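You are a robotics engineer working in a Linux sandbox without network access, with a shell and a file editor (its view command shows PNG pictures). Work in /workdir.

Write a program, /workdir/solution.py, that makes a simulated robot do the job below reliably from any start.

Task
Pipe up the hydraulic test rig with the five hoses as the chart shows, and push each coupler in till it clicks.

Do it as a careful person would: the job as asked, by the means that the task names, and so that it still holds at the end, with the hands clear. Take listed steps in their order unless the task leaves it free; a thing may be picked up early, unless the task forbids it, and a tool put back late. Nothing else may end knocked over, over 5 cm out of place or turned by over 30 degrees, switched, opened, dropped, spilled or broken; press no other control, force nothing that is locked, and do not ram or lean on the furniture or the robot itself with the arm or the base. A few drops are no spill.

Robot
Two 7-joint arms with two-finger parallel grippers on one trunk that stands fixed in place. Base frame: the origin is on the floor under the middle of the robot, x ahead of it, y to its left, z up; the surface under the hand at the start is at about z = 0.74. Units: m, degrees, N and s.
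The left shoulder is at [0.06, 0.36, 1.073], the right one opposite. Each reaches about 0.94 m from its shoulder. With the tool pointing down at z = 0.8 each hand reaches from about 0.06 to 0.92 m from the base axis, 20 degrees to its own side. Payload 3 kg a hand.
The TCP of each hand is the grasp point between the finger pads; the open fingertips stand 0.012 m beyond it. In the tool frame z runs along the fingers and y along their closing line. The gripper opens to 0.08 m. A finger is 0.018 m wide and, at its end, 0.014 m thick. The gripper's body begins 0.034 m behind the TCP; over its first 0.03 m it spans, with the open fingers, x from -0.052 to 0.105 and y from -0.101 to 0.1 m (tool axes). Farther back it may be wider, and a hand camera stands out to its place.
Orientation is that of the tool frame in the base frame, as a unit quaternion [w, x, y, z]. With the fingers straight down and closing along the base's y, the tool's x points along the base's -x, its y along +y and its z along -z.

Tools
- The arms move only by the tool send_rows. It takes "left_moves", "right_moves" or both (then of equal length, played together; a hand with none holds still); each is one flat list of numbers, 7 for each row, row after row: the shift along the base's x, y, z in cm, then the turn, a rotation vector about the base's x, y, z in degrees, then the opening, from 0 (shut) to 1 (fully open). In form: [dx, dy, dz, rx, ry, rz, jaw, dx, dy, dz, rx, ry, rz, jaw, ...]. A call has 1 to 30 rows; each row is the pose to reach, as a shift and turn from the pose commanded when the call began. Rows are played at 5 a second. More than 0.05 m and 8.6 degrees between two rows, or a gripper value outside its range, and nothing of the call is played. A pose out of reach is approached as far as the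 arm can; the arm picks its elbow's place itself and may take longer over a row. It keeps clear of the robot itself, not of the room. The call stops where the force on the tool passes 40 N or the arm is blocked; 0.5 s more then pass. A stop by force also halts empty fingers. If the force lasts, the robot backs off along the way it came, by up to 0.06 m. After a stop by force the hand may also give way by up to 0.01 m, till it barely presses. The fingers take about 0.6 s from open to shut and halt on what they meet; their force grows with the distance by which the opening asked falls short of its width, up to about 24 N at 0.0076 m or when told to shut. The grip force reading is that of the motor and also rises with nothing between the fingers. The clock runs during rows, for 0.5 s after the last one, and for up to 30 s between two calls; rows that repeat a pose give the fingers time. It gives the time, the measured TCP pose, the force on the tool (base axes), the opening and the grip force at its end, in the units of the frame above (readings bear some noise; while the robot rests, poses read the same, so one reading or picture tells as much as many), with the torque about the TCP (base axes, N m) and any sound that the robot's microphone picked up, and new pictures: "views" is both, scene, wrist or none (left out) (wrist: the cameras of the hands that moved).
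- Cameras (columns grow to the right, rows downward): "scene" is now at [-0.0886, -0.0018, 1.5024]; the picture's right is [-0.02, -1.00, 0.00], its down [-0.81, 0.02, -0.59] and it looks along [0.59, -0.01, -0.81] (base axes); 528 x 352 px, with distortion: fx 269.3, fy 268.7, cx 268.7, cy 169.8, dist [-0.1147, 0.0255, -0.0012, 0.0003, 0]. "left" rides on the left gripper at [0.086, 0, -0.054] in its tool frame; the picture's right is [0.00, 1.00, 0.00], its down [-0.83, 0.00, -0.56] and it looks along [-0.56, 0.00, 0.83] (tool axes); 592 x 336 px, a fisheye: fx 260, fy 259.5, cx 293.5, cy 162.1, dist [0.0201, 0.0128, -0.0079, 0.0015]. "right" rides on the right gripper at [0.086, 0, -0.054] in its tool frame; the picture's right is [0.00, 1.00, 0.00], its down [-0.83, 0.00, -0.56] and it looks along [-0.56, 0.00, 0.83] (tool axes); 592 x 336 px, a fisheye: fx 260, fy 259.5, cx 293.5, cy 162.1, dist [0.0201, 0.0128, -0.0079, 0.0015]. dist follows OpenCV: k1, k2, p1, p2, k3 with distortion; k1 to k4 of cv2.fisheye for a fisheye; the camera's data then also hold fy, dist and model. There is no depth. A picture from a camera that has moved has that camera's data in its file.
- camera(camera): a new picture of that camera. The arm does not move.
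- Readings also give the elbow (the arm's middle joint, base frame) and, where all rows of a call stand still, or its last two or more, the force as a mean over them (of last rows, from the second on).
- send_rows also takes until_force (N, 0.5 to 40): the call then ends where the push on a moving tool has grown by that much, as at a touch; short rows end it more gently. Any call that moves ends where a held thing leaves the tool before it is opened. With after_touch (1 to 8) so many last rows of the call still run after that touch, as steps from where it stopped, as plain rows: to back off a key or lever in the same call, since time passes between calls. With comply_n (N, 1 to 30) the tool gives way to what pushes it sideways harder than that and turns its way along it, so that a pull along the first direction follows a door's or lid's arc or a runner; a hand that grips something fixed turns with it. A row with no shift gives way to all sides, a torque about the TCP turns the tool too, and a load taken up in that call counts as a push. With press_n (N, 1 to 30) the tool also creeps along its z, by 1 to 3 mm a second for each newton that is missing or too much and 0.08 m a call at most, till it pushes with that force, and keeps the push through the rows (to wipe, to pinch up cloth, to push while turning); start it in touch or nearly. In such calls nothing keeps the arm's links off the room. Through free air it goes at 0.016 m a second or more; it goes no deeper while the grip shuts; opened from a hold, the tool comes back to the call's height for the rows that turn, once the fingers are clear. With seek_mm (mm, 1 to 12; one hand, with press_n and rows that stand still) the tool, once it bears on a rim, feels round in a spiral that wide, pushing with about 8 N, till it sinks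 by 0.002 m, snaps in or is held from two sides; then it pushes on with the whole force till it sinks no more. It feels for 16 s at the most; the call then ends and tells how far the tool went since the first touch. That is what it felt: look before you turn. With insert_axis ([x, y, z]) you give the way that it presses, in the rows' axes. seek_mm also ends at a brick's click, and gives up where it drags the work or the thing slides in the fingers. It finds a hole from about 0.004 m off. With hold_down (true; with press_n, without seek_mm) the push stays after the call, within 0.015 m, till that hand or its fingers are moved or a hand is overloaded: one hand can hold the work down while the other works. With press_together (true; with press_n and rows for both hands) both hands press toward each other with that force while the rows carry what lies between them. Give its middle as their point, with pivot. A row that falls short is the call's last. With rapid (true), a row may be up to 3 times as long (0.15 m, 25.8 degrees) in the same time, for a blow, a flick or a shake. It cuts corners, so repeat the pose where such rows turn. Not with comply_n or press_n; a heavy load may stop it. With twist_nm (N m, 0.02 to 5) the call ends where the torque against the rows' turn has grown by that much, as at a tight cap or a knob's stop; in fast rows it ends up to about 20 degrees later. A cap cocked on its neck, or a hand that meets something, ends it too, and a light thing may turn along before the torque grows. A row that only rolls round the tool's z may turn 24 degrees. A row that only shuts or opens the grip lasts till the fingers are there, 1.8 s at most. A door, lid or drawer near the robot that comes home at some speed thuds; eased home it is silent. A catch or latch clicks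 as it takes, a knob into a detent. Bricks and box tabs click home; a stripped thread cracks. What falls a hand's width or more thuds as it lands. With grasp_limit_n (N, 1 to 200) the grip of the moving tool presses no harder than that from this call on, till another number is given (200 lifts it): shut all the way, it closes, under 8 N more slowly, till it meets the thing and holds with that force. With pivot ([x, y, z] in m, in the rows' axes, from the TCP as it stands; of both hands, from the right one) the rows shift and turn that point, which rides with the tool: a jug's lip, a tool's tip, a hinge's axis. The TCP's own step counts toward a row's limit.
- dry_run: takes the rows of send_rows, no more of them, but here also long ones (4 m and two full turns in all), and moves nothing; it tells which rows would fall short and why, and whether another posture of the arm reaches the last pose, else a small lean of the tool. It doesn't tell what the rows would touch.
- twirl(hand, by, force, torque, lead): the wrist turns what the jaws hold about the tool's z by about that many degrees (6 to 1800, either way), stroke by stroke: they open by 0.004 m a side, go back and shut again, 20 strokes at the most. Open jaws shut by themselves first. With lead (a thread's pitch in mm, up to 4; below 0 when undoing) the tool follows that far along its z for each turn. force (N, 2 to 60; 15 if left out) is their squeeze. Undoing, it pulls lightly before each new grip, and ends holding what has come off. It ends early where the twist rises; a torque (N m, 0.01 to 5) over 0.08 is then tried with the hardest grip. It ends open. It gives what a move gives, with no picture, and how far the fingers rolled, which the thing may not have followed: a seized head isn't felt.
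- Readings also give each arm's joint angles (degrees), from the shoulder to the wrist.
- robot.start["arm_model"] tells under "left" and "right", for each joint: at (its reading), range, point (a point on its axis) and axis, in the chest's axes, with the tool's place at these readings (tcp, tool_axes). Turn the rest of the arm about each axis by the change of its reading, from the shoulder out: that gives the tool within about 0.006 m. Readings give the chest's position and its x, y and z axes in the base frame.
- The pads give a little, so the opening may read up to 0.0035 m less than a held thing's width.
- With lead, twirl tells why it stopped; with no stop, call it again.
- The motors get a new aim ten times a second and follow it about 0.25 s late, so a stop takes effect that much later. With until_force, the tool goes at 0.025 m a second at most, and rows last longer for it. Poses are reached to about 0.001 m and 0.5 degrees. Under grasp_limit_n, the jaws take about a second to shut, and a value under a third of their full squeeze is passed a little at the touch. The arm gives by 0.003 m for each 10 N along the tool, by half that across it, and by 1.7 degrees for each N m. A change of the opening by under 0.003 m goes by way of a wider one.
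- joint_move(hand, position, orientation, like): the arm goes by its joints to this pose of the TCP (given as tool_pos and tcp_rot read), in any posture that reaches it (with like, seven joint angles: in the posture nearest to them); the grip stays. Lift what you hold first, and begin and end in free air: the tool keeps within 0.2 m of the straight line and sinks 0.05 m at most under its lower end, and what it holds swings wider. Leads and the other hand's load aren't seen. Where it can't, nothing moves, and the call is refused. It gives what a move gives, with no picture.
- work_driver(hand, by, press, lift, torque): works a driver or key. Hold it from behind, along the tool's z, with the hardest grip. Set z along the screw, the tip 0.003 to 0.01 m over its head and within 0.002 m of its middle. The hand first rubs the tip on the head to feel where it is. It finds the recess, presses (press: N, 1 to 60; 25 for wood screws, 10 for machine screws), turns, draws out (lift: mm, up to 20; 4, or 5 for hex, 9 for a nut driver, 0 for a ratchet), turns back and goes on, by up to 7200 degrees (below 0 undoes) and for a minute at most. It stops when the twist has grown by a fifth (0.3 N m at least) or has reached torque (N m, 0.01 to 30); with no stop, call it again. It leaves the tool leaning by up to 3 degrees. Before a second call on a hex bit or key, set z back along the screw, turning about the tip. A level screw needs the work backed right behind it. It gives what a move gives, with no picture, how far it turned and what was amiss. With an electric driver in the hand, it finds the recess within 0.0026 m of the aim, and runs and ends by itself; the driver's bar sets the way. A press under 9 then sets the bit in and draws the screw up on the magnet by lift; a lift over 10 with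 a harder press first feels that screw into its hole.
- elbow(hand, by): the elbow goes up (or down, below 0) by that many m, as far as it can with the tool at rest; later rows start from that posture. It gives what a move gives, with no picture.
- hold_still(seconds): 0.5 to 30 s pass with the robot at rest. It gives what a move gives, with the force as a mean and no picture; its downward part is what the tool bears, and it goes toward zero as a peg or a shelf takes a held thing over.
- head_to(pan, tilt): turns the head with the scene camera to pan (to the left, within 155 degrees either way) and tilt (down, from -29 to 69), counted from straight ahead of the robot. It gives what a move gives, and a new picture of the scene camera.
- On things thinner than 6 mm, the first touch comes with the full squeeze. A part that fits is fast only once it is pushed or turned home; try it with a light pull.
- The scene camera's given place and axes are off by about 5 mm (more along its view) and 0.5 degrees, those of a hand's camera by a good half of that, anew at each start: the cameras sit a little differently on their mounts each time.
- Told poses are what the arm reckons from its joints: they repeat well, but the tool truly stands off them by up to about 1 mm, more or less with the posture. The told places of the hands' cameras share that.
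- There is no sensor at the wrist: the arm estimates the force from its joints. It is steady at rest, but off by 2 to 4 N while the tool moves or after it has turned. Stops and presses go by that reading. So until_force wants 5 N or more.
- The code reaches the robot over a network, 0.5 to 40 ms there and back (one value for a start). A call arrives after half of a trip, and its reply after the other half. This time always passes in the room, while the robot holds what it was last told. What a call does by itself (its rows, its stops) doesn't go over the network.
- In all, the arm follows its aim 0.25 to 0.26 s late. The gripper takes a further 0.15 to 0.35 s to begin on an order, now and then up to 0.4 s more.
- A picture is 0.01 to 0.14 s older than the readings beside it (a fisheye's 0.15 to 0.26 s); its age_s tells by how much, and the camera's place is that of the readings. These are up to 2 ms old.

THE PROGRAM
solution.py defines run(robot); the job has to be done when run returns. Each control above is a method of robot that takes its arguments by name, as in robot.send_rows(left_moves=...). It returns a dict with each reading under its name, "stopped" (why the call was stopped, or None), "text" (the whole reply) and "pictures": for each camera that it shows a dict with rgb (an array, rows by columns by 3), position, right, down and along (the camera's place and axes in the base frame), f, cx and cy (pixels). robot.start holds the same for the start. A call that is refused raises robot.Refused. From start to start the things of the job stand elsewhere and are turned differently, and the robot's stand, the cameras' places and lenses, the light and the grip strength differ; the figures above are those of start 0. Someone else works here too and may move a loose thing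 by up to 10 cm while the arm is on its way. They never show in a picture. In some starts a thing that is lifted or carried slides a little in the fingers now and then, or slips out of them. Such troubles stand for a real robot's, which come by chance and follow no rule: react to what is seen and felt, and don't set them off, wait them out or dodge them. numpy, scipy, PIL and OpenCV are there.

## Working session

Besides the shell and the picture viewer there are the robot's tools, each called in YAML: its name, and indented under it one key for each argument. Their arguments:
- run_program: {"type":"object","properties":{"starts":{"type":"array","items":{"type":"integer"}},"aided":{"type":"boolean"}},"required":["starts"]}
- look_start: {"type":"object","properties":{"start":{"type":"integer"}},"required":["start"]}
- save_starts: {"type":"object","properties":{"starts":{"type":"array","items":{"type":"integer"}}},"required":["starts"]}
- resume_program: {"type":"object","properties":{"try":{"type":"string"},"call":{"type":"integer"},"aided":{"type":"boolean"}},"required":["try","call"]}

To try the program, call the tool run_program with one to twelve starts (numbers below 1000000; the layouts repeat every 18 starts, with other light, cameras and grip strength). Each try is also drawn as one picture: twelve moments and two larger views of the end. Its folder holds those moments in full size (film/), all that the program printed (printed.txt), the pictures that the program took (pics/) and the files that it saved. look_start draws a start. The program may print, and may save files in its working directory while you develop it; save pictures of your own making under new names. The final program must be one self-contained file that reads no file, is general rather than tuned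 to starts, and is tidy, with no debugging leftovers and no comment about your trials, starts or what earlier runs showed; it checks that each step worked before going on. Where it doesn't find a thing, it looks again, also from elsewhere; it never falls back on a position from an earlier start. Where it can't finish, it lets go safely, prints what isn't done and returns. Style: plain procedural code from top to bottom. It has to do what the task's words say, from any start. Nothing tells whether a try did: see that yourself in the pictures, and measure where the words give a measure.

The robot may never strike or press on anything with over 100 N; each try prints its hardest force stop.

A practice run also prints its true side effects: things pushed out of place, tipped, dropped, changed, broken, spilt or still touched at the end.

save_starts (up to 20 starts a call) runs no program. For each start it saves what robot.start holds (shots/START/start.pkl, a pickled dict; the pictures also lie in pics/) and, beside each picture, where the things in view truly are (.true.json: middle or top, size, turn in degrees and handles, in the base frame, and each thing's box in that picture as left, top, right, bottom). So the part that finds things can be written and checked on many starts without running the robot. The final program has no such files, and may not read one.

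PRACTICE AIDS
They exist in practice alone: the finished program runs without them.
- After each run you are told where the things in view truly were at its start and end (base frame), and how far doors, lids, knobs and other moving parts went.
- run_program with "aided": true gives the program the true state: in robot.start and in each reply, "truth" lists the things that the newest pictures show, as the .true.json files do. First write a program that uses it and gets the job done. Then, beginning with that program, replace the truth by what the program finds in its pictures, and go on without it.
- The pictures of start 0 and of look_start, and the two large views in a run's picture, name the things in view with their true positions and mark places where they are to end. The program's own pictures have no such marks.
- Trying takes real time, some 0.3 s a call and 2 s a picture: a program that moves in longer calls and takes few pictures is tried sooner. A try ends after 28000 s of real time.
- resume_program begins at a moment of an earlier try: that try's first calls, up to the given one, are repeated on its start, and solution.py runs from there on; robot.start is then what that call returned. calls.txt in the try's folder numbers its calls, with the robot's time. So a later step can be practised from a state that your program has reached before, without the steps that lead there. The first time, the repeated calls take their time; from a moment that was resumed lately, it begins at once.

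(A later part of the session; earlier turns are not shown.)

```bash
cd /workdir && cat src/30_hoses.py src/35_coupler.py
```

```text
# ---------------------------------------------------------------- reading the chart, finding the hoses

def hidden_by_hand(view, points):
    """Whether the view's own fingers or palm stand between its camera and the points."""
    half = view["width"] / 2
    boxes = [(-0.012, 0.012, *sorted((s * (half - 0.003), s * (half + wide))), -0.04, far)
             for s in (1, -1) for wide, far in ((0.019, 0.015), (0.040, -0.012))]
    boxes.append((-0.022, 0.022, -0.105, 0.105, -0.06, -0.032))
    eye, points = [(p - view["tool_p"]) @ view["tool_R"] for p in (view["p"], points)]
    return rays_hit_boxes(eye, points, np.array(boxes))


def against_ground(picture, seen):
    """Each pixel's colour as a share of that of the plain ground around it."""
    ground = np.median(picture[seen], 0) if seen.any() else np.ones(3, np.float32)
    for _ in range(2):
        ground = np.float32(cv2.medianBlur(np.uint8(np.where(seen[..., None], picture, ground)), 51))
        plain = (seen & (np.abs(picture - ground).max(-1) < 0.2 * ground.max(-1)))[..., None]
        weight = np.float32(plain) + 1e-3
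        ground = cv2.blur(np.where(plain, picture, ground) * weight, (41, 41)) / cv2.blur(weight, (41, 41))[..., None]
    return np.where(seen[..., None], (picture + 1) / (ground + 1), 1)


def colour_cover(share):
    """How much of each pixel each of the five hose colours covers; brass counts as yellow."""
    tint, pure = [(s - s.mean(-1, keepdims=True)) / np.maximum(s.max(-1, keepdims=True), 0.5) for s in (share, SHARES)]
    toward = tint @ unit(pure).T
    cover = np.clip(np.where(toward == toward.max(-1, keepdims=True), 1.25 * toward / norm(pure) - 0.1, 0), 0, 1)
    black = np.clip((0.68 - share.max(-1)) / 0.33, 0, 1) * np.clip(1.3 - 3 * cover.max(-1), 0, 1)
    return np.float32(np.concatenate([cover, black[..., None]], -1))


def read_chart(view):
    """The two ports of each colour, from the order of the ten lines that leave the chart's terminals."""
    side, down = np.arange(0.5, -0.5, -0.001), np.arange(-0.2, 0.2, 0.001)
    board = np.array([0.28, 0.0, 0.13]) + side[None, :, None] * Y + down[:, None, None] * (turn(Y, 36) @ -Z)
    pixels = project(view, from_rig(board))
    cover = colour_cover(against_ground(sample(view["rgb"], pixels), in_picture(view, pixels)))
    cover = ndimage.minimum_filter1d(cover, 9, axis=0)
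    labels = np.where(cover.max(-1) > 0.4, cover.argmax(-1), -1)
    votes, columns = {}, np.arange(len(side))
    for row, slope in itertools.product(range(0, len(down), 2), np.arange(-0.2, 0.21, 0.02)):
        line = labels[np.clip(row + slope * (columns - len(side) / 2), 0, len(down) - 1).astype(int), columns]
        cuts = np.flatnonzero(np.diff(line)) + 1
        strokes = [int(line[a]) for a, b in zip(cuts, cuts[1:]) if line[a] >= 0 and 3 <= b - a <= 14]
        for first in range(len(strokes) - 9):
            order = tuple(strokes[first:first + 10])
            if all(order.count(k) == 2 for k in range(5)) and len(set(order[2:7])) == 5:
                votes[order] = votes.get(order, 0) + 1
    dbg('chart', votes)
    order = max(votes, key=votes.get, default=None)
    if order is None or votes[order] < max(5, 0.7 * sum(votes.values())):
        return None
    return {colour: [port for port in range(10) if order[port] == k] for k, colour in enumerate(COLOURS)}


def disc(radius):
    return np.float32(np.hypot(*np.mgrid[-9:10, -9:10]) < radius)


def bench_map(view, xs=MAP_X, ys=MAP_Y, z=AXIS_Z):
    """The hose colours at one height over the bench, on a millimetre grid of the rig's frame."""
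    grid = np.stack(np.meshgrid(xs, ys, [z], indexing="ij"), -1)[:, :, 0]
    coarse = grid[1::3, 1::3]
    seen = (in_picture(view, project(view, from_rig(coarse)), 4) & ~hidden_by_hand(view, from_rig(coarse))
            & ~rays_hit_boxes(to_rig(view["p"]), coarse, RIG_BOXES, 0.004) & (coarse[..., 0] > BENCH_FRONT)
            & (coarse[..., 1] < BENCH_LEFT) & (coarse[..., 1] > BENCH_RIGHT + 0.012))
    seen = cv2.resize(np.uint8(seen), grid.shape[1::-1], interpolation=cv2.INTER_NEAREST) > 0
    picture = sample(view["rgb"], project(view, from_rig(grid)), cv2.INTER_CUBIC).clip(0, 255)
    share = against_ground(picture, seen)
    cover = colour_cover(share)
    # A black sleeve's top may glare grey: that counts as black where black or brass encloses it.
    enclosed = cv2.morphologyEx(cover[..., 4] + cover[..., 2], cv2.MORPH_CLOSE, np.uint8(disc(8.5)))
    grey = np.clip((0.85 - share.max(-1)) / 0.15, 0, 1) * np.clip(1.3 - 3 * cover[..., :4].max(-1), 0, 1)
    cover[..., 4] = np.maximum(cover[..., 4], np.minimum(grey, 2 * enclosed - 0.5))
    return dict(cover=cover, corner=np.array([xs[0], ys[0]]), range=np.where(seen, norm(grid - to_rig(view["p"])), np.inf))


def on_map(bench, points, layer="cover"):
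    """A map's values at points of the rig's frame."""
    cells = np.rint((np.asarray(points)[..., :2] - bench["corner"]) * 1000).astype(int)
    cells = np.clip(cells, 0, np.array(bench[layer].shape[:2]) - 1)
    return bench[layer][cells[..., 0], cells[..., 1]]


def patch(along, across):
    """A grid of level points, from millimetres."""
    return np.array(list(itertools.product(along, across, [0]))) / 1000


def find_ends(bench):
    """The couplers that lie on a map: colour, the sleeve's middle and the way the tip points."""
    yaws = np.arange(-180, 180, 3.0)
    spins = Rot.from_euler("z", yaws, degrees=True).as_matrix().transpose(0, 2, 1)
    ends = []
    for k, colour in enumerate(COLOURS):
        thick = cv2.filter2D(bench["cover"][..., k], -1, disc(6.6) / disc(6.6).sum())
        blobs, count = ndimage.label(thick > 0.72)
        for blob in range(1, count + 1):
            cells = np.argwhere(blobs == blob)
            p = at_height(bench["corner"] + np.average(cells, 0, thick[blobs == blob] - 0.7) / 1000, AXIS_Z)

            def cover(layer, along, across):
                return on_map(bench, p + patch(along, across) @ spins)[..., layer].reshape(len(yaws), len(along), -1)

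            score = (cover(k, range(-9, 10, 2), range(-6, 7, 2)).mean((1, 2))
                     - cover(k, range(-16, 17, 2), (-13, -11, 11, 13)).mean((1, 2))
                     + 0.6 * cover(2, range(-19, -12), range(-2, 3)).mean((1, 2))
                     + 0.4 * cover(2, range(13, 20), range(-2, 3)).mean((1, 2))
                     + cover(k, range(-38, -23, 2), range(-3, 4)).max(2).mean(1)
                     - cover(k, range(26, 39, 2), range(-3, 4)).max(2).mean(1))
            if 12 < len(cells) < 520 and score.max() > 1.3:
                ends.append(dict(colour=colour, p=p, yaw=float(yaws[score.argmax()]), score=float(score.max())))
    return ends


def follow_hose(bench, end):
    """Points along the hose behind a coupler, 5 mm apart, as far as it can be followed."""
    k = COLOURS.index(end["colour"])
    yaw, trail, lost = end["yaw"] + 180, [end["p"] - 0.02 * heading(end["yaw"])], 0
    bends = np.arange(-32, 33, 4.0)
    while len(trail) < (LENGTHS[end["colour"]] - 0.04) / 0.005 and lost < 9:
        ways = np.array([heading(yaw + bend) for bend in bends])
        cover = on_map(bench, trail[-1] + ways[:, None] * np.arange(0.003, 0.021, 0.002)[:, None])
        best = ((cover[..., k] + 0.3 * cover.max(-1)).mean(1) - (bends / 90) ** 2).argmax()
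        yaw += bends[best]
        trail.append(trail[-1] + 0.005 * ways[best])
        lost = 0 if cover[best, :2, k].max() > 0.25 else lost + 1
    return np.array(trail[:len(trail) - lost])


def ports_of(colour, plugged):
    return [port for port in world["chart"][colour] if (port in world["plugged"]) == plugged]


def loose_ends(bench, colour):
    """A hose's unplugged ends; if no coupler shows, the place where the hose goes out of sight."""
    count, held = len(ports_of(colour, False)), ports_of(colour, True)
    ends = sorted([end for end in bench["ends"] if end["colour"] == colour], key=lambda end: -end["score"])[:count]
    pieces, _ = ndimage.label(bench["cover"][..., COLOURS.index(colour)] > 0.5, np.ones((3, 3)))
    points = bench["corner"] + np.argwhere((pieces > 0) & (np.bincount(pieces.ravel())[pieces] > 150)) / 1000
    if ends or count == 0 or len(points) == 0:
        return ends
    last = points[norm(points - (PORTS[held[0], :2] if held else [-0.05, 0.0])).argmax()]
    yaw = yaw_of(last - points[norm(points - last) < 0.03].mean(0))
    return [dict(colour=colour, p=at_height(last, AXIS_Z) + 0.017 * heading(yaw), yaw=yaw, score=0.0)]


def joined(maps):
    """One map from those of several views, each place from the nearest ones."""
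    nearest = np.min([part["range"] for part in maps], 0)
    return dict(cover=np.max([part["cover"] * (part["range"] < nearest + 0.015)[..., None] for part in maps], 0),
                corner=maps[0]["corner"])


def map_hoses(views):
    """The bench's map with the lying couplers and their hoses, and a second one at the height of the plugged loops."""
    maps = [bench_map(view) for view in views]
    bench = dict(joined(maps), ends=[], loops=joined([bench_map(view, LOOPS_X, LOOPS_Y, LOOPS_Z) for view in views]))
    found = [(on_map(part, end["p"], "range") - 0.15 * end["score"], end) for part in maps for end in find_ends(part)]
    for _, end in sorted(found, key=lambda pair: pair[0]):
        twins = [other for other in bench["ends"] if other["colour"] == end["colour"] and norm(other["p"] - end["p"]) < 0.025]
        around = on_map(bench, end["p"] + patch(range(-8, 9), range(-8, 9)))[:, COLOURS.index(end["colour"])]
        if around.mean() > 0.35 and not twins:
            bench["ends"].append(end)
    bench["ends"] = [dict(end, trail=follow_hose(bench, end)) for colour in COLOURS for end in loose_ends(bench, colour)]
    return bench


def hose_at_port(bench, colour, port):
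    """How clearly a brass ferrule and a hose of this colour leave a port, from 0 to 1."""
    cover = on_map(bench["loops"], PORTS[port] + patch(range(-44, -24), range(-8, 9)))[:, [COLOURS.index(colour), 2]]
    return float(np.minimum(2 * cover.reshape(20, -1).max(1), 1).mean())


def coupler_outline(eye):
    """What an eye behind a coupler sees of it, in its own frame.

    That is: edges of four points, whether each turns brighter (1) or darker (-1) toward the tip,
    and points on the sleeve, on the brass and just beyond the sleeve.
    """
    def ring(along, radius, degrees):
        angle = np.radians(degrees)
        return np.stack([along + 0 * angle, radius * np.cos(angle), radius * np.sin(angle)], -1)

    def solid(points):
        x, out = points[..., 0], norm(points[..., 1:])
        flats = (points @ ring(0, 1, np.arange(30, 360, 60)).T).max(-1)
        return (((np.abs(x) < SLEEVE_END) & (flats < AXIS_Z - 1e-4)) | ((x > -0.03) & (x < 0.019) & (out < 0.0023))
                | ((x > FERRULE_END) & (x < 0) & (out < FERRULE_RADIUS - 1e-4)))

    def seen(points, start=0.001):
        return ~solid(points[..., None, :] + unit(eye - points)[..., None, :] * np.arange(start, 0.04, 0.001)[:, None]).any(-1)

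    def arcs(along, radius, middles):
        return [ring(along, radius, facing + middle + np.linspace(-23, 23, 4)) for middle in middles]

    def lines(starts, stops):
        return list(np.linspace(starts, stops, 6, axis=1)[:, 1:-1])

    facing = np.degrees(np.arctan2(eye[2], eye[1]))
    flanks, crown = facing + np.array([-90, 90]), facing + np.array([-40, 0, 40])
    front, rear = [ring(x, SLEEVE_RADIUS, np.arange(0, 420, 60)) for x in (SLEEVE_END, -SLEEVE_END)]
    groups = [(lines(front[:6], front[1:]) + lines(front[:6], rear[:6]) + arcs(0.019, TIP_RADIUS, (-30, 30)), 0),
              (lines(ring(FERRULE_END, FERRULE_RADIUS, flanks), ring(-SLEEVE_END, FERRULE_RADIUS, flanks)), 0),
              (lines(ring(0.015, TIP_RADIUS, flanks), ring(0.019, TIP_RADIUS, flanks)), 0),
              (arcs(FERRULE_END, FERRULE_RADIUS, (-120, -60, 0, 60, 120)), 0),
              (arcs(-SLEEVE_END, FERRULE_RADIUS, (-60, 0, 60)), -1), (lines(rear[:6], rear[1:]), 1)]
    edges = np.array([edge for group, _ in groups for edge in group])
    signs = np.array([sign for group, sign in groups for _ in group]) * (unit(edges.mean(1)[:, 1:]) @ unit(eye[1:]) > 0.7)
    sleeve = np.concatenate([ring(x, AXIS_Z, np.arange(30, 360, 60)) for x in np.linspace(-0.008, 0.008, 5)]
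                            + [ring(-SLEEVE_END, 0.0055, np.arange(0, 360, 30))])
    brass = np.concatenate([ring(FERRULE_END, 0.0031, facing + np.arange(-90, 91, 30)), ring(0.017, TIP_RADIUS, crown)]
                           + [ring(x, FERRULE_RADIUS, crown) for x in (-0.017, -0.013)])
    beyond = np.concatenate([ring(SLEEVE_END + 0.001, out, facing + np.arange(-30, 31, 10)) for out in (0.009, 0.011)])
    shown = seen(edges).all(1)
    return edges[shown], signs[shown], sleeve[seen(sleeve)], brass[seen(brass)], beyond[seen(beyond, -0.03)]


def fit_coupler(view, colour, p, R, spread, roll=0.0):
    """Fits a coupler's outline near the pose p, R; gives its pose and how well it matches.

    spread bounds the search: shifts along the coupler's axes in mm, and turns about them in degrees.
    """
    rgb = view["rgb"]
    share = cv2.GaussianBlur(rgb, (0, 0), 0.7) / (np.median(rgb[20:140, 150:-150], (0, 1)) + 1)
    tones = np.minimum(1.7 * colour_cover(share)[..., [COLOURS.index(colour), 2]], 1)
    if colour == "yellow":
        orange = np.clip(((share[..., 0] - share[..., 1]) / np.maximum(share[..., 0] - share[..., 2], 0.05) - 0.24) / 0.08, 0, 1)
        tones *= np.stack([1 - orange, orange], -1)
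    tones = cv2.GaussianBlur(tones, (0, 0), 0.8)
    random = np.random.default_rng(0)
    tries, best = random.uniform(-1, 1, (12000, 6)), (p, R @ turn(X, roll))
    for blur in (2.0, 1.7, 1.4, 1.2, 1.0, 0.9, 0.9, 0.9, 0.9):
        edges, signs, *patches = coupler_outline((view["p"] - best[0]) @ best[1])
        drawn = project(view, best[0] + edges @ best[1].T)
        strokes = np.gradient(drawn, axis=1)
        normals, weights = unit(strokes)[..., ::-1] * [-1, 1], np.sqrt(norm(strokes).sum(1))
        signs = signs * np.sign(normals.mean(1) @ (project(view, best[0] + 0.01 * best[1][:, 0]) - project(view, best[0])))
        places = p + (tries * spread)[:, :3] / 1000 @ R.T
        axes = R @ Rot.from_euler("xyz", (tries * spread)[:, 3:] + roll * X, degrees=True).as_matrix()
        rim, sleeve, brass, beyond = [project(view, places[:, None] + points.reshape(-1, 3) @ axes.transpose(0, 2, 1))
                                      for points in (edges, *patches)]
        smooth = np.log(cv2.GaussianBlur(rgb, (0, 0), blur) + 25)
        slope = sum(sample(cv2.Sobel(smooth, -1, 1 - k, k, scale=blur / 8), rim) * np.float32(normals[..., k]).reshape(-1, 1)
                    for k in (0, 1)).reshape(len(tries), -1, 4, 3).mean(2)
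        sharp = (np.log1p(norm(slope) / 0.02) * np.where(slope[..., :2].sum(-1) * signs < 0, -1, 1)) @ weights / weights.sum()
        paint = sample(tones, sleeve)[..., 0].mean(1) - 0.5 * sample(tones, beyond)[..., 0].mean(1)
        metal = sample(tones, brass)[..., 1].mean(1)
        ranks = np.argsort(0.06 * (tries ** 2).sum(1) - sharp - 0.4 * blur * (paint + metal))[:40]
        best, good = (places[ranks[0]], axes[ranks[0]]), tries[ranks]
        scatter = random.multivariate_normal(np.zeros(6), 0.5 * np.cov(good.T) + 1e-6 * np.eye(6), 1500)
        tries = np.r_[good, np.clip(good[random.integers(0, 20, 1500)] + scatter, -1.2, 1.2)]
    dbg('fit', colour, (good[0] * spread).round(1), 'sharp %.2f tone %.2f %.2f' % (sharp[ranks[0]], paint[ranks[0]], metal[ranks[0]]))
    return (*best, float((sharp * (paint + metal) / 2)[ranks[0]]))


def fit_held(view, colour, ahead):
    """The pose of a coupler that is held that far ahead of the TCP; a narrow grip bears on its flats."""
    R, roll = view["tool_R"] @ tool_axes(0, TILT).T, 30.0 * (view["width"] < 0.0127)
    p = view["tool_p"] + R @ [ahead, 0.0, AXIS_Z - GRIP_Z - 0.001]
    fits = [fit_coupler(view, colour, p, R, [0.3, 1.5, 6, 8, 10, 0.5], roll)]
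    rise = fits[0][1][:, 0] @ R[:, 2]
    if abs(rise) > 0.1:
        fits.append(fit_coupler(view, colour, p, R @ turn(Y, -20 * np.sign(rise)), [2, 1.5, 6, 8, 12, 0.5], roll))
    p, axes, match = fits[-1] if fits[-1][2] > fits[0][2] + 0.15 else fits[0]
    return p, turn(R[:, 1], -ROUNDED_EDGES) @ axes, match
```

```bash
cd /workdir && cat src/40_arms.py src/50_plans.py
```

```text
# ---------------------------------------------------------------- the arms' kinematics

def joint_frames(hand, q):
    """For a batch of joint angles: the TCP, the tool's axes and each joint's point and axis."""
    model = world["arm_model"][hand]
    spin, shift = np.tile(np.eye(3), (len(q), 1, 1)), np.tile(world["chest"], (len(q), 1))
    points, axes = [], []
    for k, (point, axis) in enumerate(zip(np.array(model["point"]), unit(model["axis"]))):
        points.append(spin @ point + shift)
        axes.append(spin @ axis)
        angle = np.radians(q[:, k] - model["at"][k])[:, None, None]
        cross = np.array([[0, -axis[2], axis[1]], [axis[2], 0, -axis[0]], [-axis[1], axis[0], 0]])
        spin = spin @ (np.eye(3) + np.sin(angle) * cross + (1 - np.cos(angle)) * (cross @ cross))
        shift = points[-1] - spin @ point
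    return (spin @ np.array(model["tcp"]) + shift, spin @ np.array(model["tool_axes"]).T,
            np.stack(points, 1), np.stack(axes, 1))


def joints_toward(hand, q, p, R, rounds):
    """Least joint motion toward a pose, as the robot moves; gives the joints and what is left over."""
    for _ in range(rounds):
        tcp, tool, points, axes = joint_frames(hand, q)
        jacobian = np.concatenate([np.cross(axes, tcp[:, None] - points), axes], 2)
        error = np.c_[p - tcp, 0.5 * np.cross(tool, R, axis=-2).sum(-1)]
        square = jacobian.transpose(0, 2, 1) @ jacobian + 1e-4 * np.eye(6)
        step = np.degrees(jacobian @ np.linalg.solve(square, error[..., None]))[..., 0]
        q = q + step * np.minimum(1, 25 / (np.abs(step).max(1, keepdims=True) + 1e-9))
        left_over = norm(error * [1, 1, 1, 0.2, 0.2, 0.2])
        if left_over.max() < 0.02 / rounds:
            break
    return q, left_over


def arm_balls(hand, q):
    """Balls that cover the arm from the elbow to the fingers: their middles and radii."""
    tcp, tool, points, axes = joint_frames(hand, q)
    inward = -1 if hand == "left" else 1
    elbow, wrist, back = points[:, 3], points[:, 5], -tool[:, :, 2]
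    up_arm = -axes[:, 4] * inward
    balls = [(elbow + 0.06 * axes[:, 3], 0.068), (elbow - 0.06 * axes[:, 3], 0.068), (wrist + 0.28 * up_arm, 0.065),
             (wrist + 0.14 * up_arm + 0.04 * inward * axes[:, 5], 0.08), (wrist, 0.062),
             (wrist + 0.08 * inward * axes[:, 5], 0.058), (tcp + 0.24 * back, 0.06), (tcp + 0.14 * back, 0.075),
             (tcp + 0.07 * back + 0.07 * tool[:, :, 1], 0.045), (tcp + 0.07 * back - 0.07 * tool[:, :, 1], 0.045),
             (tcp + 0.06 * back + 0.09 * tool[:, :, 0], 0.025), (tcp + 0.06 * back, 0.056), (tcp + 0.01 * back, 0.03)]
    return np.stack([middle for middle, _ in balls], 1), np.array([radius for _, radius in balls])


def hand_gap(p, R, opening=None, plugged=()):
    """The hand's least distance from the rig, the chart and plugged couplers; with an opening, the fingers count too."""
    boxes = list(HAND_BOXES)
    if opening is not None:
        boxes.append((-0.009, 0.009, -opening / 2 - 0.014, opening / 2 + 0.014, -0.035, FINGERTIP))
    points = np.concatenate([np.stack(np.meshgrid(*[np.linspace(lo, hi, 2 + int((hi - lo) / 0.012)) for lo, hi in
                                                    np.reshape(box, (3, 2))]), -1).reshape(-1, 3) for box in boxes])
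    couplers = np.reshape([(-0.036, 0.0, y - 0.008, y + 0.008, 0.0, z + 0.007) for _, y, z in PORTS[list(plugged)]], (-1, 6))
    return float(gap_to_boxes(to_rig(p + points @ R.T), np.r_[RIG_BOXES, BACK_BOXES, couplers]).min())


def posture_room(hand, q):
    """How far postures stay from the joints' ends, the wall and the arm's own foot, in degrees; 2 mm count as one."""
    model = world["arm_model"][hand]
    ends = np.array(model["range"])
    room = np.minimum(q - ends[:, 0], ends[:, 1] - q).min(1)
    middles, radii = arm_balls(hand, q)
    wall = (to_rig(middles)[..., 1] - radii).min(1) - BENCH_RIGHT
    foot = (norm((middles - world["chest"] - model["point"][0])[:, 6:, :2]) - radii[6:]).min(1) - 0.095
    return np.minimum.reduce([room, q[:, 3] - 35, 4 + wall / 0.002, 4 + foot / 0.002])


def postures_for(hand, p, R):
    """Joint angles that reach a pose, with the elbow in various places."""
    inward = -1 if hand == "left" else 1
    swing = inward * yaw_of(p - world["chest"] - world["arm_model"][hand]["point"][0])
    spin = wrap(swing - inward * yaw_of(-R[:, 0]) + 45) - 45
    seeds = [[swing + lean, 15, -lean, 125, wrist, 30, spin + lap - wrist] for lap in (-360, 0, 360)
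             for lean in (-40, -20, 0, 20, 40, 60) for wrist in (-80, -40, 0, 40, 80)
             if -240 < spin + lap - wrist < 150]
    q, left_over = joints_toward(hand, np.array(seeds, float), p, R, 12)
    return q[(left_over < 0.002) & (posture_room(hand, q) > 4)]


def poses_along(path, step, step_deg):
    """The poses after the first of a path, in steps no longer than given."""
    poses = []
    for (p0, R0), (p1, R1) in zip(path, path[1:]):
        spin = Rot.from_matrix(R1 @ R0.T).as_rotvec()
        count = max(1, int(np.ceil(max(norm(p1 - p0) / step, np.degrees(norm(spin)) / step_deg))))
        parts = np.arange(1, count + 1)[:, None] / count
        poses += zip(p0 + parts * (p1 - p0), Rot.from_rotvec(parts * spin).as_matrix() @ R0)
    return poses


def rehearse(hand, q, path):
    """Where postures end that follow a path, and at what cost; infinite if they cannot."""
    first, q, room, travel = q, q.copy(), np.full(len(q), 90.0), np.zeros(len(q))
    for p, R in poses_along(path, 0.04, 15):
        going = room > 4
        if not going.any():
            break
        moved, left_over = joints_toward(hand, q[going], p, R, 4)
        room[going] = np.minimum(room[going], np.where(left_over < 0.015, posture_room(hand, moved), -1))
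        stride = np.abs(moved - q[going]).max(1)
        travel[going] += stride + 10 * np.maximum(stride - 30, 0)
        q[going] = moved
    cost = (np.maximum(20 - room, 0) / 10) ** 2 + travel / 400 + np.abs(np.c_[first, q][:, [2, 4, 9, 11]]).sum(1) / 400
    return q, np.where(room > 4, cost, np.inf)


def best_posture(hand, path):
    """The posture at a path's start that follows it most easily, and its cost."""
    postures = postures_for(hand, *path[0])
    if len(postures) == 0:
        return None, np.inf
    costs = rehearse(hand, postures, path)[1]
    return postures[costs.argmin()], float(costs.min())


# ---------------------------------------------------------------- moving and looking

def take_readings(reply):
    for hand in HANDS:
        if hand + "_tool_pos" in reply:
            w, x, y, z = reply[hand + "_tcp_rot"]
            world[hand].update(p=np.array(reply[hand + "_tool_pos"], float), R=Rot.from_quat([x, y, z, w]).as_matrix(),
                               q=np.array(reply[hand + "_joint angles"], float), width=reply[hand + "_grip_width"],
                               force=np.array(reply[hand + "_force"], float))
    return reply


def move(hand, path=(), opening=None, speed=0.2, hold=0, **options):
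    """Plays a path of (position, axes) poses; gives the last reply."""
    arm = world[hand]
    if opening is not None:
        arm.update(opening=opening, holds=False)
    poses = poses_along([arm["aim"]] + list(path), speed / 5, 8.0)
    poses += [poses[-1] if poses else arm["aim"]] * hold
    while True:
        batch, poses = poses[:22], poses[22:]
        p0, R0 = arm["aim"]
        rows = [np.r_[100 * (p - p0), Rot.from_matrix(R @ R0.T).as_rotvec(degrees=True), arm["opening"] / 0.08]
                for p, R in batch]
        reply = take_readings(world["robot"].send_rows(**{hand + "_moves": np.ravel(rows).tolist()}, **options))
        if not reply["stopped"] and norm(arm["p"] - batch[-1][0]) > 0.012:
            reply = dict(reply, stopped="it fell short")
        if not reply["stopped"]:
            arm["aim"] = batch[-1]
        elif touched(reply):
            line = poses_along([arm["aim"]] + batch, 0.0002, 1.0)
            arm["aim"] = min(line, key=lambda pose: norm(pose[0] - arm["p"]))
        else:
            arm["aim"] = (arm["p"], arm["R"])
        if reply["stopped"] or not poses:
            return reply


def touched(reply):
    return "as much as was asked" in (reply["stopped"] or "")


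def glide(hand, path, **options):
    """A move that is meant to meet nothing."""
    reply = move(hand, path, **options)
    if reply["stopped"]:
        raise Failed(f"the {hand} hand was stopped: {reply['stopped']}")


def shifted(hand, shift):
    p, R = world[hand]["aim"]
    return [(p + shift, R)]


def by_joints(hand, p, R, q):
    """Goes by the joints to a pose, in the posture q; false if the robot finds no way there."""
    arm, (x, y, z, w) = world[hand], Rot.from_matrix(R).as_quat().tolist()
    try:
        reply = take_readings(world["robot"].joint_move(hand=hand, position=p.tolist(), orientation=[w, x, y, z], like=q.tolist()))
    except world["robot"].Refused:
        dbg('NOTE refused', hand, to_rig(p).round(3), q.round())
        return False
    arm["aim"] = (arm["p"], arm["R"])
    if reply["stopped"] or norm(arm["p"] - p) > 0.01:
        raise Failed(f"the {hand} arm was stopped: {reply['stopped']}")
    arm["aim"] = (p, R)
    return True


def swing(hand, p, R, q=None):
    """Goes through free air to a pose, in the posture q; from higher up if the direct way is not clear."""
    arm = world[hand]
    if q is None:
        q, _ = best_posture(hand, [(p, R), (p, R)])
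    if q is None:
        raise Failed(f"the {hand} arm does not reach {p.round(2)}")
    if np.abs(q - arm["q"]).max() < 8 and norm(arm["p"] - p) < 0.003 and np.abs(arm["R"] - R).max() < 0.02:
        return
    passed = zip(*joint_frames(hand, np.linspace(arm["q"], q, 16)[1:-1])[:2])
    if all(hand_gap(*pose, 0.04) > 0.025 and pose[0][2] > TABLE_Z + 0.09 for pose in passed) and by_joints(hand, p, R, q):
        return
    ends = np.array(world["arm_model"][hand]["range"])
    high = np.clip(joints_toward(hand, q[None], p + 0.13 * Z, R, 6)[0], ends[:, 0] + 10, ends[:, 1] - 10)
    if not by_joints(hand, *[part[0] for part in joint_frames(hand, high)[:2]], high[0]):
        raise Failed(f"the {hand} arm has no way to {p.round(2)}")
    if not by_joints(hand, p, R, q):
        glide(hand, [(p, R)])


def rig_pose(x, y, z, yaw=0.0, tilt=0.0, roll=0.0):
    return from_rig([x, y, z]), tool_axes(world["rig_yaw"] + yaw, tilt, roll)


def look(hand, tag=''):
    """A picture of a hand's camera, with its true place and the tool's pose that goes with it."""
    view = as_view(world["robot"].camera(camera=hand)["pictures"][hand])
    tool = view["R"] @ CAMERA_R.T
    view.update(tool_R=tool, tool_p=view["p"] - tool @ CAMERA_P, width=world[hand]["width"])
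    dbg_save(tag, remounted(view, world[hand]["mount"]), hand)
    return remounted(view, world[hand]["mount"])


# ---------------------------------------------------------------- planning

NO_PLAN = dict(cost=np.inf)
DETOUR = 4.0


def cheapest(plans):
    return min(plans, key=lambda plan: plan["cost"], default=NO_PLAN)


def holding(p, yaw, above=0.0, roll=0.0):
    """The tool's pose that holds a sleeve's middle over the point p of the rig's frame."""
    tcp = p + above * Z + turn(Z, yaw) @ turn(X, roll) @ [-GRIP_BACK, 0.0, GRIP_Z - AXIS_Z]
    return rig_pose(*tcp, yaw, TILT, roll)


def lean(port):
    """How far the hand rolls about the coupler at a port, to keep aside of the tipper's barrel."""
    return 36.0 if PORT_NAMES[port] == "TIP" else 0.0


def before_port(port, out, above=0.0):
    """The tool's pose with the sleeve that far from a port."""
    return holding(PORTS[port] - (SLEEVE_END + out) * X, 0.0, above, lean(port))


def hands_for(*points):
    """The hands that may go to all these points while the other one is parked."""
    return [hand for hand in HANDS if all(p[1] > -0.15 if hand == "left" else p[1] < 0.20 for p in points)]


def ends_of(bench, colour):
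    return [end for end in bench["ends"] if end["colour"] == colour]


def whole_line(end):
    """Points 5 mm apart from the front of an end's sleeve back along its hose."""
    return np.r_[end["p"] + np.arange(0.01, -0.016, -0.005)[:, None] * heading(end["yaw"]), end["trail"]]


def in_loops(points, colours):
    """Which points lie in or close by the loops that these hoses make once they are plugged in."""
    inside = np.zeros(len(points), bool)
    for sides in [PORTS[world["chart"][colour], 1] for colour in colours]:
        inside |= (points[:, 0] > -0.14) & (points[:, 1] > sides.min() - 0.027) & (points[:, 1] < sides.max() + 0.027)
    return inside


def begun():
    return [colour for colour in COLOURS if ports_of(colour, True)]


def other_hoses(bench, colour):
    """Search trees of the places that all other hoses, and the plugged ones, cover.

    The brass and the shadows of this hose's own couplers are left out.
    """
    found = {}
    for k, other in enumerate(COLOURS):
        level = bench if ports_of(other, False) else bench["loops"]
        points = level["corner"] + np.argwhere(level["cover"][::2, ::2, k] > (0.6 if other == "black" else 0.4)) / 500
        for end in ends_of(bench, colour):
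            local = (points - end["p"][:2]) @ turn(Z, end["yaw"])[:2, :2]
            points = points[(np.abs(local) > [0.026, dict(yellow=0.008, black=0.014).get(other, 0.0)]).any(1)]
        if level is not bench:
            points = points[in_loops(points, [other])]
        found[other] = np.concatenate([points] + [np.repeat(whole_line(end)[:, :2], 3, 0) for end in ends_of(bench, other)])
    return {name: cKDTree(np.concatenate([np.full((3, 2), 9.0)] + [found[other] for other in colours if other != colour]))
            for name, colours in (("all", COLOURS), ("plugged", begun()))}


def room_at(others, points, which="all"):
    """How far points are from the other hoses; stray specks do not count."""
    return others[which].query(np.asarray(points)[..., :2], 3)[0][..., -1]


def retry_cost(hand, p, yaw):
    """What it costs to set the fingers down where they have been before."""
    count = sum(hand == before and norm((p - place)[:2]) < 0.015 and abs(wrap(yaw - turned)) < 20
                for before, place, turned in world["tried"])
    return (0.0, 3.0, 12.0, np.inf)[min(count, 3)]


def grip_room(others, p, yaw):
    """The free room round the open fingers at a coupler; below zero where the hand cannot go."""
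    if hand_gap(*holding(p, yaw), GAPE, world["plugged"]) < 0.006 or p[0] < BENCH_FRONT + 0.008:
        return -1.0
    return float(room_at(others, p + patch(range(-14, 7, 4), range(-27, 28, 3)) @ turn(Z, yaw).T).min())


def crowding(others, p, yaw):
    """From 0, where a coupler could be gripped with room to spare, to 1, where it could not."""
    return float(np.clip(1 - grip_room(others, p, yaw) / 0.035, 0, 1)) ** 2


def landings(others, colour, first, second, creep):
    """Where a hose's free end may lie while the first is in its port: (cost, place, yaw), best first.

    The bent hose works it farther from the rig by up to creep.
    """
    def place(depth):
        aside = np.sqrt((LENGTHS[colour] - 0.08) ** 2 - (depth - 0.07) ** 2) * np.sign(first - second)
        return np.array([-depth, PORTS[first, 1] + aside, AXIS_Z]), yaw_of([0.11 - depth, aside])

    depths = np.arange(0.16, 0.25, 0.02)
    crowds = np.array([crowding(others, *place(depth)) for depth in depths])
    found = [(12 * crowds[(depths >= depth) & (depths < depth + creep)].mean() + 15 * abs(depth - 0.165), *place(depth))
             for depth in depths[:4]]
    return sorted(found, key=lambda landing: landing[0])


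def resting_places(others, colour, tail):
    """Where to lay down a coupler whose hose runs to the point tail: (cost, place, yaw), best first."""
    if ports_of(colour, True):
        return landings(others, colour, *ports_of(colour, True), *ports_of(colour, False), 0.03)
    found, home = [], PORTS[world["chart"][colour], 1].mean()
    taut, weight = (1.15, 80) if tail[0] < BENCH_FRONT + 0.01 else (0.8, 15)
    for depth, side in itertools.product((0.16, 0.185, 0.21), np.arange(-0.46, 0.39, 0.04)):
        p, yaw = np.array([-depth, side, AXIS_Z]), 70.0 if side > tail[1] else -70.0
        found.append((8 * crowding(others, p, yaw) + 10 * (depth - 0.16) + 6 * abs(side - home)
                      + weight * max(0.0, taut * LENGTHS[colour] - abs(side - tail[1])), p, yaw))
    return sorted(found, key=lambda place: place[0])


def way_up(p, yaw):
    """From a grip on the bench up, and far enough from the rig to turn the hand."""
    return [holding(p, yaw), holding(p, yaw, OVER), holding(np.minimum(p, [-0.125, 9, 9]), yaw, OVER)]


def plan_second(end, first, port):
    """The cheapest way to take a lying end to its hose's second port, turned so that it makes a plain loop."""
    p, yaw = end["p"], end["yaw"]
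    natural = 120 * np.sign(first - port)
    between = np.array([min(p[0] / 2 - 0.05, -0.125), (p[1] + PORTS[port, 1]) / 2, AXIS_Z])
    way = [holding(p, yaw, 0.04), holding(between, (natural + wrap(yaw - natural)) / 2, 0.09, lean(port) / 2),
           before_port(port, 0.095, 0.05), before_port(port, 0.05)]
    plans = []
    for hand in hands_for(p, PORTS[port]):
        q, cost = best_posture(hand, way_up(p, yaw)[:2] + way + [before_port(port, -0.005)])
        plans.append(dict(step=connect, cost=cost + retry_cost(hand, p, yaw), hand=hand, q=q, way=way, port=port, tail=p))
    return cheapest(plans)


def plan_first(end, others):
    """The cheapest way to plug in an end of a loose hose, trailing its other end to where it can be gripped.

    The hand lifts the hose till its tail hangs, carries it past that place, lets it settle and draws it back.
    """
    colour, best = end["colour"], NO_PLAN
    high = LENGTHS[colour] - 0.07
    rise = way_up(end["p"], end["yaw"]) + [holding(np.array([HANG - 0.17, end["p"][1], AXIS_Z]), 0.0, high)] * end["under"]
    for first, second in itertools.permutations(world["chart"][colour]):
        for cost, p, yaw in landings(others, colour, first, second, 0.05)[:3]:
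            if not hands_for(end["p"], PORTS[first]) or cost + 1 >= best["cost"]:
                break
            cost += 2 * plan_second(dict(p=p, yaw=yaw + 15 * np.sign(yaw)), first, second)["cost"]
            for past, doubt in ((0.11, 0.0), (0.07, 1.0)):
                top = p + HANG * X + past * np.sign(yaw) * Y
                low = np.array([p[0] + 0.07, (top[1] + 2 * PORTS[first, 1]) / 3, AXIS_Z])
                way = rise + [holding(top, 0.0, above) for above in np.linspace(high, high - 0.04, 8)]
                way += [holding(low, 0.0, 0.12, lean(first)), before_port(first, 0.07, 0.05), before_port(first, 0.05)]
                for hand in hands_for(end["p"], PORTS[first], top) if cost + doubt + 0.6 < best["cost"] else ():
                    q, effort = best_posture(hand, way + [before_port(first, -0.005)])
                    best = cheapest([best, dict(step=connect, hand=hand, q=q, way=way[1:], port=first, tail=p,
                                                cost=cost + doubt + effort + retry_cost(hand, end["p"], end["yaw"]))])
    return best


def plan_connect(end, others):
    done, free = ports_of(end["colour"], True), ports_of(end["colour"], False)
    room = grip_room(others, end["p"], end["yaw"])
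    if room < 0.003 or end["score"] == 0:
        return NO_PLAN
    plan = plan_second(end, *done, *free) if done else plan_first(end, others)
    return dict(plan, cost=plan["cost"] + 2 * max(0.0, 1 - room / 0.012), grip=(end["p"], end["yaw"]))


def way_over(colour, p, yaw, spot, spot_yaw):
    """From a grip to just over another spot; a hose that is plugged in at one end is kept slack."""
    way = way_up(p, yaw) + [holding(spot, spot_yaw, 0.08)]
    for port in ports_of(colour, True):
        between = np.minimum(0.45 * (p + spot) + 0.1 * PORTS[port], [-0.125, 9, AXIS_Z])
        way = way[:2] + [holding(p, yaw, 0.05), holding(between, yaw + wrap(spot_yaw - yaw) / 2, 0.09), holding(spot, spot_yaw, 0.06)]
    return way + [holding(spot, spot_yaw, 0.015)]


def plan_relay(end, others):
    """Grips an end that cannot be plugged from where it lies, or the hose behind it, and lays it elsewhere."""
    colour, line, held = end["colour"], whole_line(end), ports_of(end["colour"], True)
    overhang = LENGTHS[colour] - norm(end["p"] - PORTS[held[0]]) if held and end["p"][0] < BENCH_FRONT else 0.0
    grips = []
    for k in [2] * (end["score"] > 0) + list(range(9, min(len(line) - 2, 26 if held else 40), 2)):
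        for askew in (0, 180) if k == 2 else (0, 180, -30, 30, 150, -150):
            yaw = wrap(yaw_of(line[k - 2] - line[k + 2]) + askew)
            room = grip_room(others, line[k], yaw) if abs(yaw) < 145 else 0.0
            for hand in hands_for(line[k]) if room > 0.003 else ():
                cost = 0.15 * k + abs(yaw) / 200 + (askew % 180 > 0) + 0.01 / room + retry_cost(hand, line[k], yaw)
                grips.append((cost, hand, k, yaw, askew))
    places, usable, best = resting_places(others, colour, line[-1]), {}, NO_PLAN
    for grip_cost, hand, k, yaw, askew in sorted(grips)[:36]:
        if grip_cost + places[0][0] + 3 >= best["cost"] or best_posture(hand, way_up(line[k], yaw))[1] == np.inf:
            continue
        for cost, goal, goal_yaw in [place for place in places if hand in hands_for(place[1])][:3]:
            behind = 0.005 * (k - 2) + max(overhang, 0.0)
            spot = goal - (behind if held else min(behind, 0.1)) * heading(goal_yaw)
            way = way_over(colour, line[k], yaw, spot, goal_yaw + askew)
            if tuple(goal) not in usable:
                usable[tuple(goal)] = plan_connect(dict(end, p=goal, yaw=goal_yaw, score=1, under=False), others)["cost"]
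            cost += grip_cost + usable[tuple(goal)] / 2
            if cost + 1 < best["cost"] and hand in hands_for(spot) and hand_gap(*way[-1], GAPE, world["plugged"]) > 0.006:
                q, effort = best_posture(hand, way)
                best = cheapest([best, dict(step=relay, cost=cost + effort, hand=hand, q=q, way=way[2 if held else 1:],
                                            grip=(line[k], yaw), tail=line[-1])])
    return best


def plan_rake(end, others):
    """Draws an end that lies close to the rig away from it with shut fingers: from behind, or pressing on its hose."""
    rakes, line = [], whole_line(end)
    for k, pressing in itertools.product(range(2, min(len(line) - 2, 33), 2), (False, True)):
        behind, along = 0.005 * (k - 2), unit(line[k + 2] - line[k - 2])
        if end["p"][0] < -0.145 or abs(along[0]) > 0.75 or (pressing and behind < 0.04):
            continue
        edge = at_height(line[k], 0.0) + X * (-0.004 if pressing else (0.013 if behind < 0.03 else 0.009) + 0.016 * abs(along[0]))
        starts = [(edge - tool_axes(0, tilt) @ [0.009, 0.0, FINGERTIP], tilt) for tilt in (15, 22, 28)]
        starts = [(tcp, tilt) for tcp, tilt in starts if hand_gap(*rig_pose(*tcp, tilt=tilt), 0.0, world["plugged"]) > 0.003]
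        for (tcp, tilt), depth in itertools.product(starts[:1], (0.12, 0.145, 0.17, 0.2)):
            aside = np.sign(along[1]) * max(0.0, 0.05 - behind) * (tcp[0] < -0.02)
            goal = np.array([-depth, tcp[1] + aside, tcp[2]])
            room = room_at(others, np.linspace(tcp, goal - 0.01 * X, 30))
            swept = np.maximum.accumulate(room < 0.014).mean() * (depth + tcp[0])
            lies = np.array([min(end["p"][0], 0.9 * max(0.0, behind - 0.03) - depth - 0.017), end["p"][1] + aside, AXIS_Z])
            crowd = crowding(others, lies, -np.sign(along[1]) * np.clip(140 - 1150 * behind, 35, 120))
            cost = 30 * abs(behind - 0.04) + 1.5 * pressing + tilt / 20 + 4 * (room[0] < 0.02) + 40 * swept + 6 * crowd
            if depth + tcp[0] > 0.03 and room_at(others, np.linspace(tcp, goal, 30), "plugged").min() > 0.014:
                for hand in hands_for(tcp, goal):
                    extra = 20 * abs(depth - 0.16) + retry_cost(hand, tcp, 0.0) + 0.3 * ((hand == "left") != (tcp[1] > 0))
                    rakes.append((cost + extra, hand, tcp, goal, tilt, pressing))
    for cost, hand, tcp, goal, tilt, pressing in sorted(rakes, key=lambda option: option[0])[:24]:
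        way = [rig_pose(*p, tilt=tilt) for p in (tcp + 0.17 * Z - 0.02 * X, tcp + 0.11 * Z, tcp + 0.012 * Z, goal)]
        if min(hand_gap(*pose, 0.0, world["plugged"]) for pose in poses_along(way, 0.015, 8)) > 0.003:
            q, effort = best_posture(hand, way + [rig_pose(*goal + 0.15 * Z, tilt=TILT)])
            if effort < np.inf:
                return dict(step=rake, cost=cost + effort + 1, hand=hand, q=q, way=way, grip=(tcp, 0.0), pressing=pressing)
    return NO_PLAN


def lies_under(bench, end, colours):
    """Whether a hose of one of these colours crosses over this end's hose."""
    cover = on_map(bench, end["trail"][2:-4])
    over = cover[:, [COLOURS.index(colour) for colour in colours if colour != end["colour"]]]
    return bool(((cover[:, COLOURS.index(end["colour"])] < 0.25) & (over > 0.5).any(1)).any())


def hindrance(bench, colour):
    """A cost for starting on a hose that lies under a loose one, or whose loop will cover a loose one."""
    loose = [other for other in COLOURS if other != colour and other not in begun()]
    cost = 3.0 * any(lies_under(bench, end, loose) for end in ends_of(bench, colour))
    for lines in [[whole_line(end)[6:12] for end in ends_of(bench, other)] for other in loose]:
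        now, then = [sum(in_loops(line, colours).any() for line in lines) for colours in (begun(), begun() + [colour])]
        cost += 2.0 * (then - now) + 10.0 * (then == len(lines) > now)
    return cost


def plan_hose(bench, colour, planners):
    """The cheapest of these planners' steps for one hose."""
    plans, others = [], other_hoses(bench, colour)
    grippable = any(end["score"] > 0 and grip_room(others, end["p"], end["yaw"]) > 0.003 for end in ends_of(bench, colour))
    for planner, end in itertools.product(planners, ends_of(bench, colour)):
        plan = planner(dict(end, under=lies_under(bench, end, COLOURS)), others)
        if plan["cost"] < np.inf:
            extra = 6.0 * grippable if planner is plan_rake else 0.0 if colour in begun() else hindrance(bench, colour)
            extra -= 10.0 * (colour in begun())
            plans.append(dict(plan, end=end, cost=plan["cost"] + extra + DETOUR * (planner is not plan_connect)))
            dbg('  option', colour, plan['step'].__name__, end['p'][:2].round(3), end['yaw'], plan['hand'], plan.get('port'), 'cost %.1f' % plans[-1]['cost'])
    return cheapest(plans)


def plan_next(bench):
    """The best next step: a begun hose comes first, and plugging in before laying a hose ready."""
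    best, loose = NO_PLAN, [colour for colour in COLOURS if colour not in begun()]
    for colours, planners, good_enough in ((begun(), [plan_connect], -4), (begun(), [plan_relay, plan_rake], 2),
                                           (loose, [plan_connect], DETOUR + 3), (loose, [plan_relay, plan_rake], 0)):
        best = cheapest([best] + [plan_hose(bench, colour, planners) for colour in colours])
        if best["cost"] < good_enough:
            break
    return best
```

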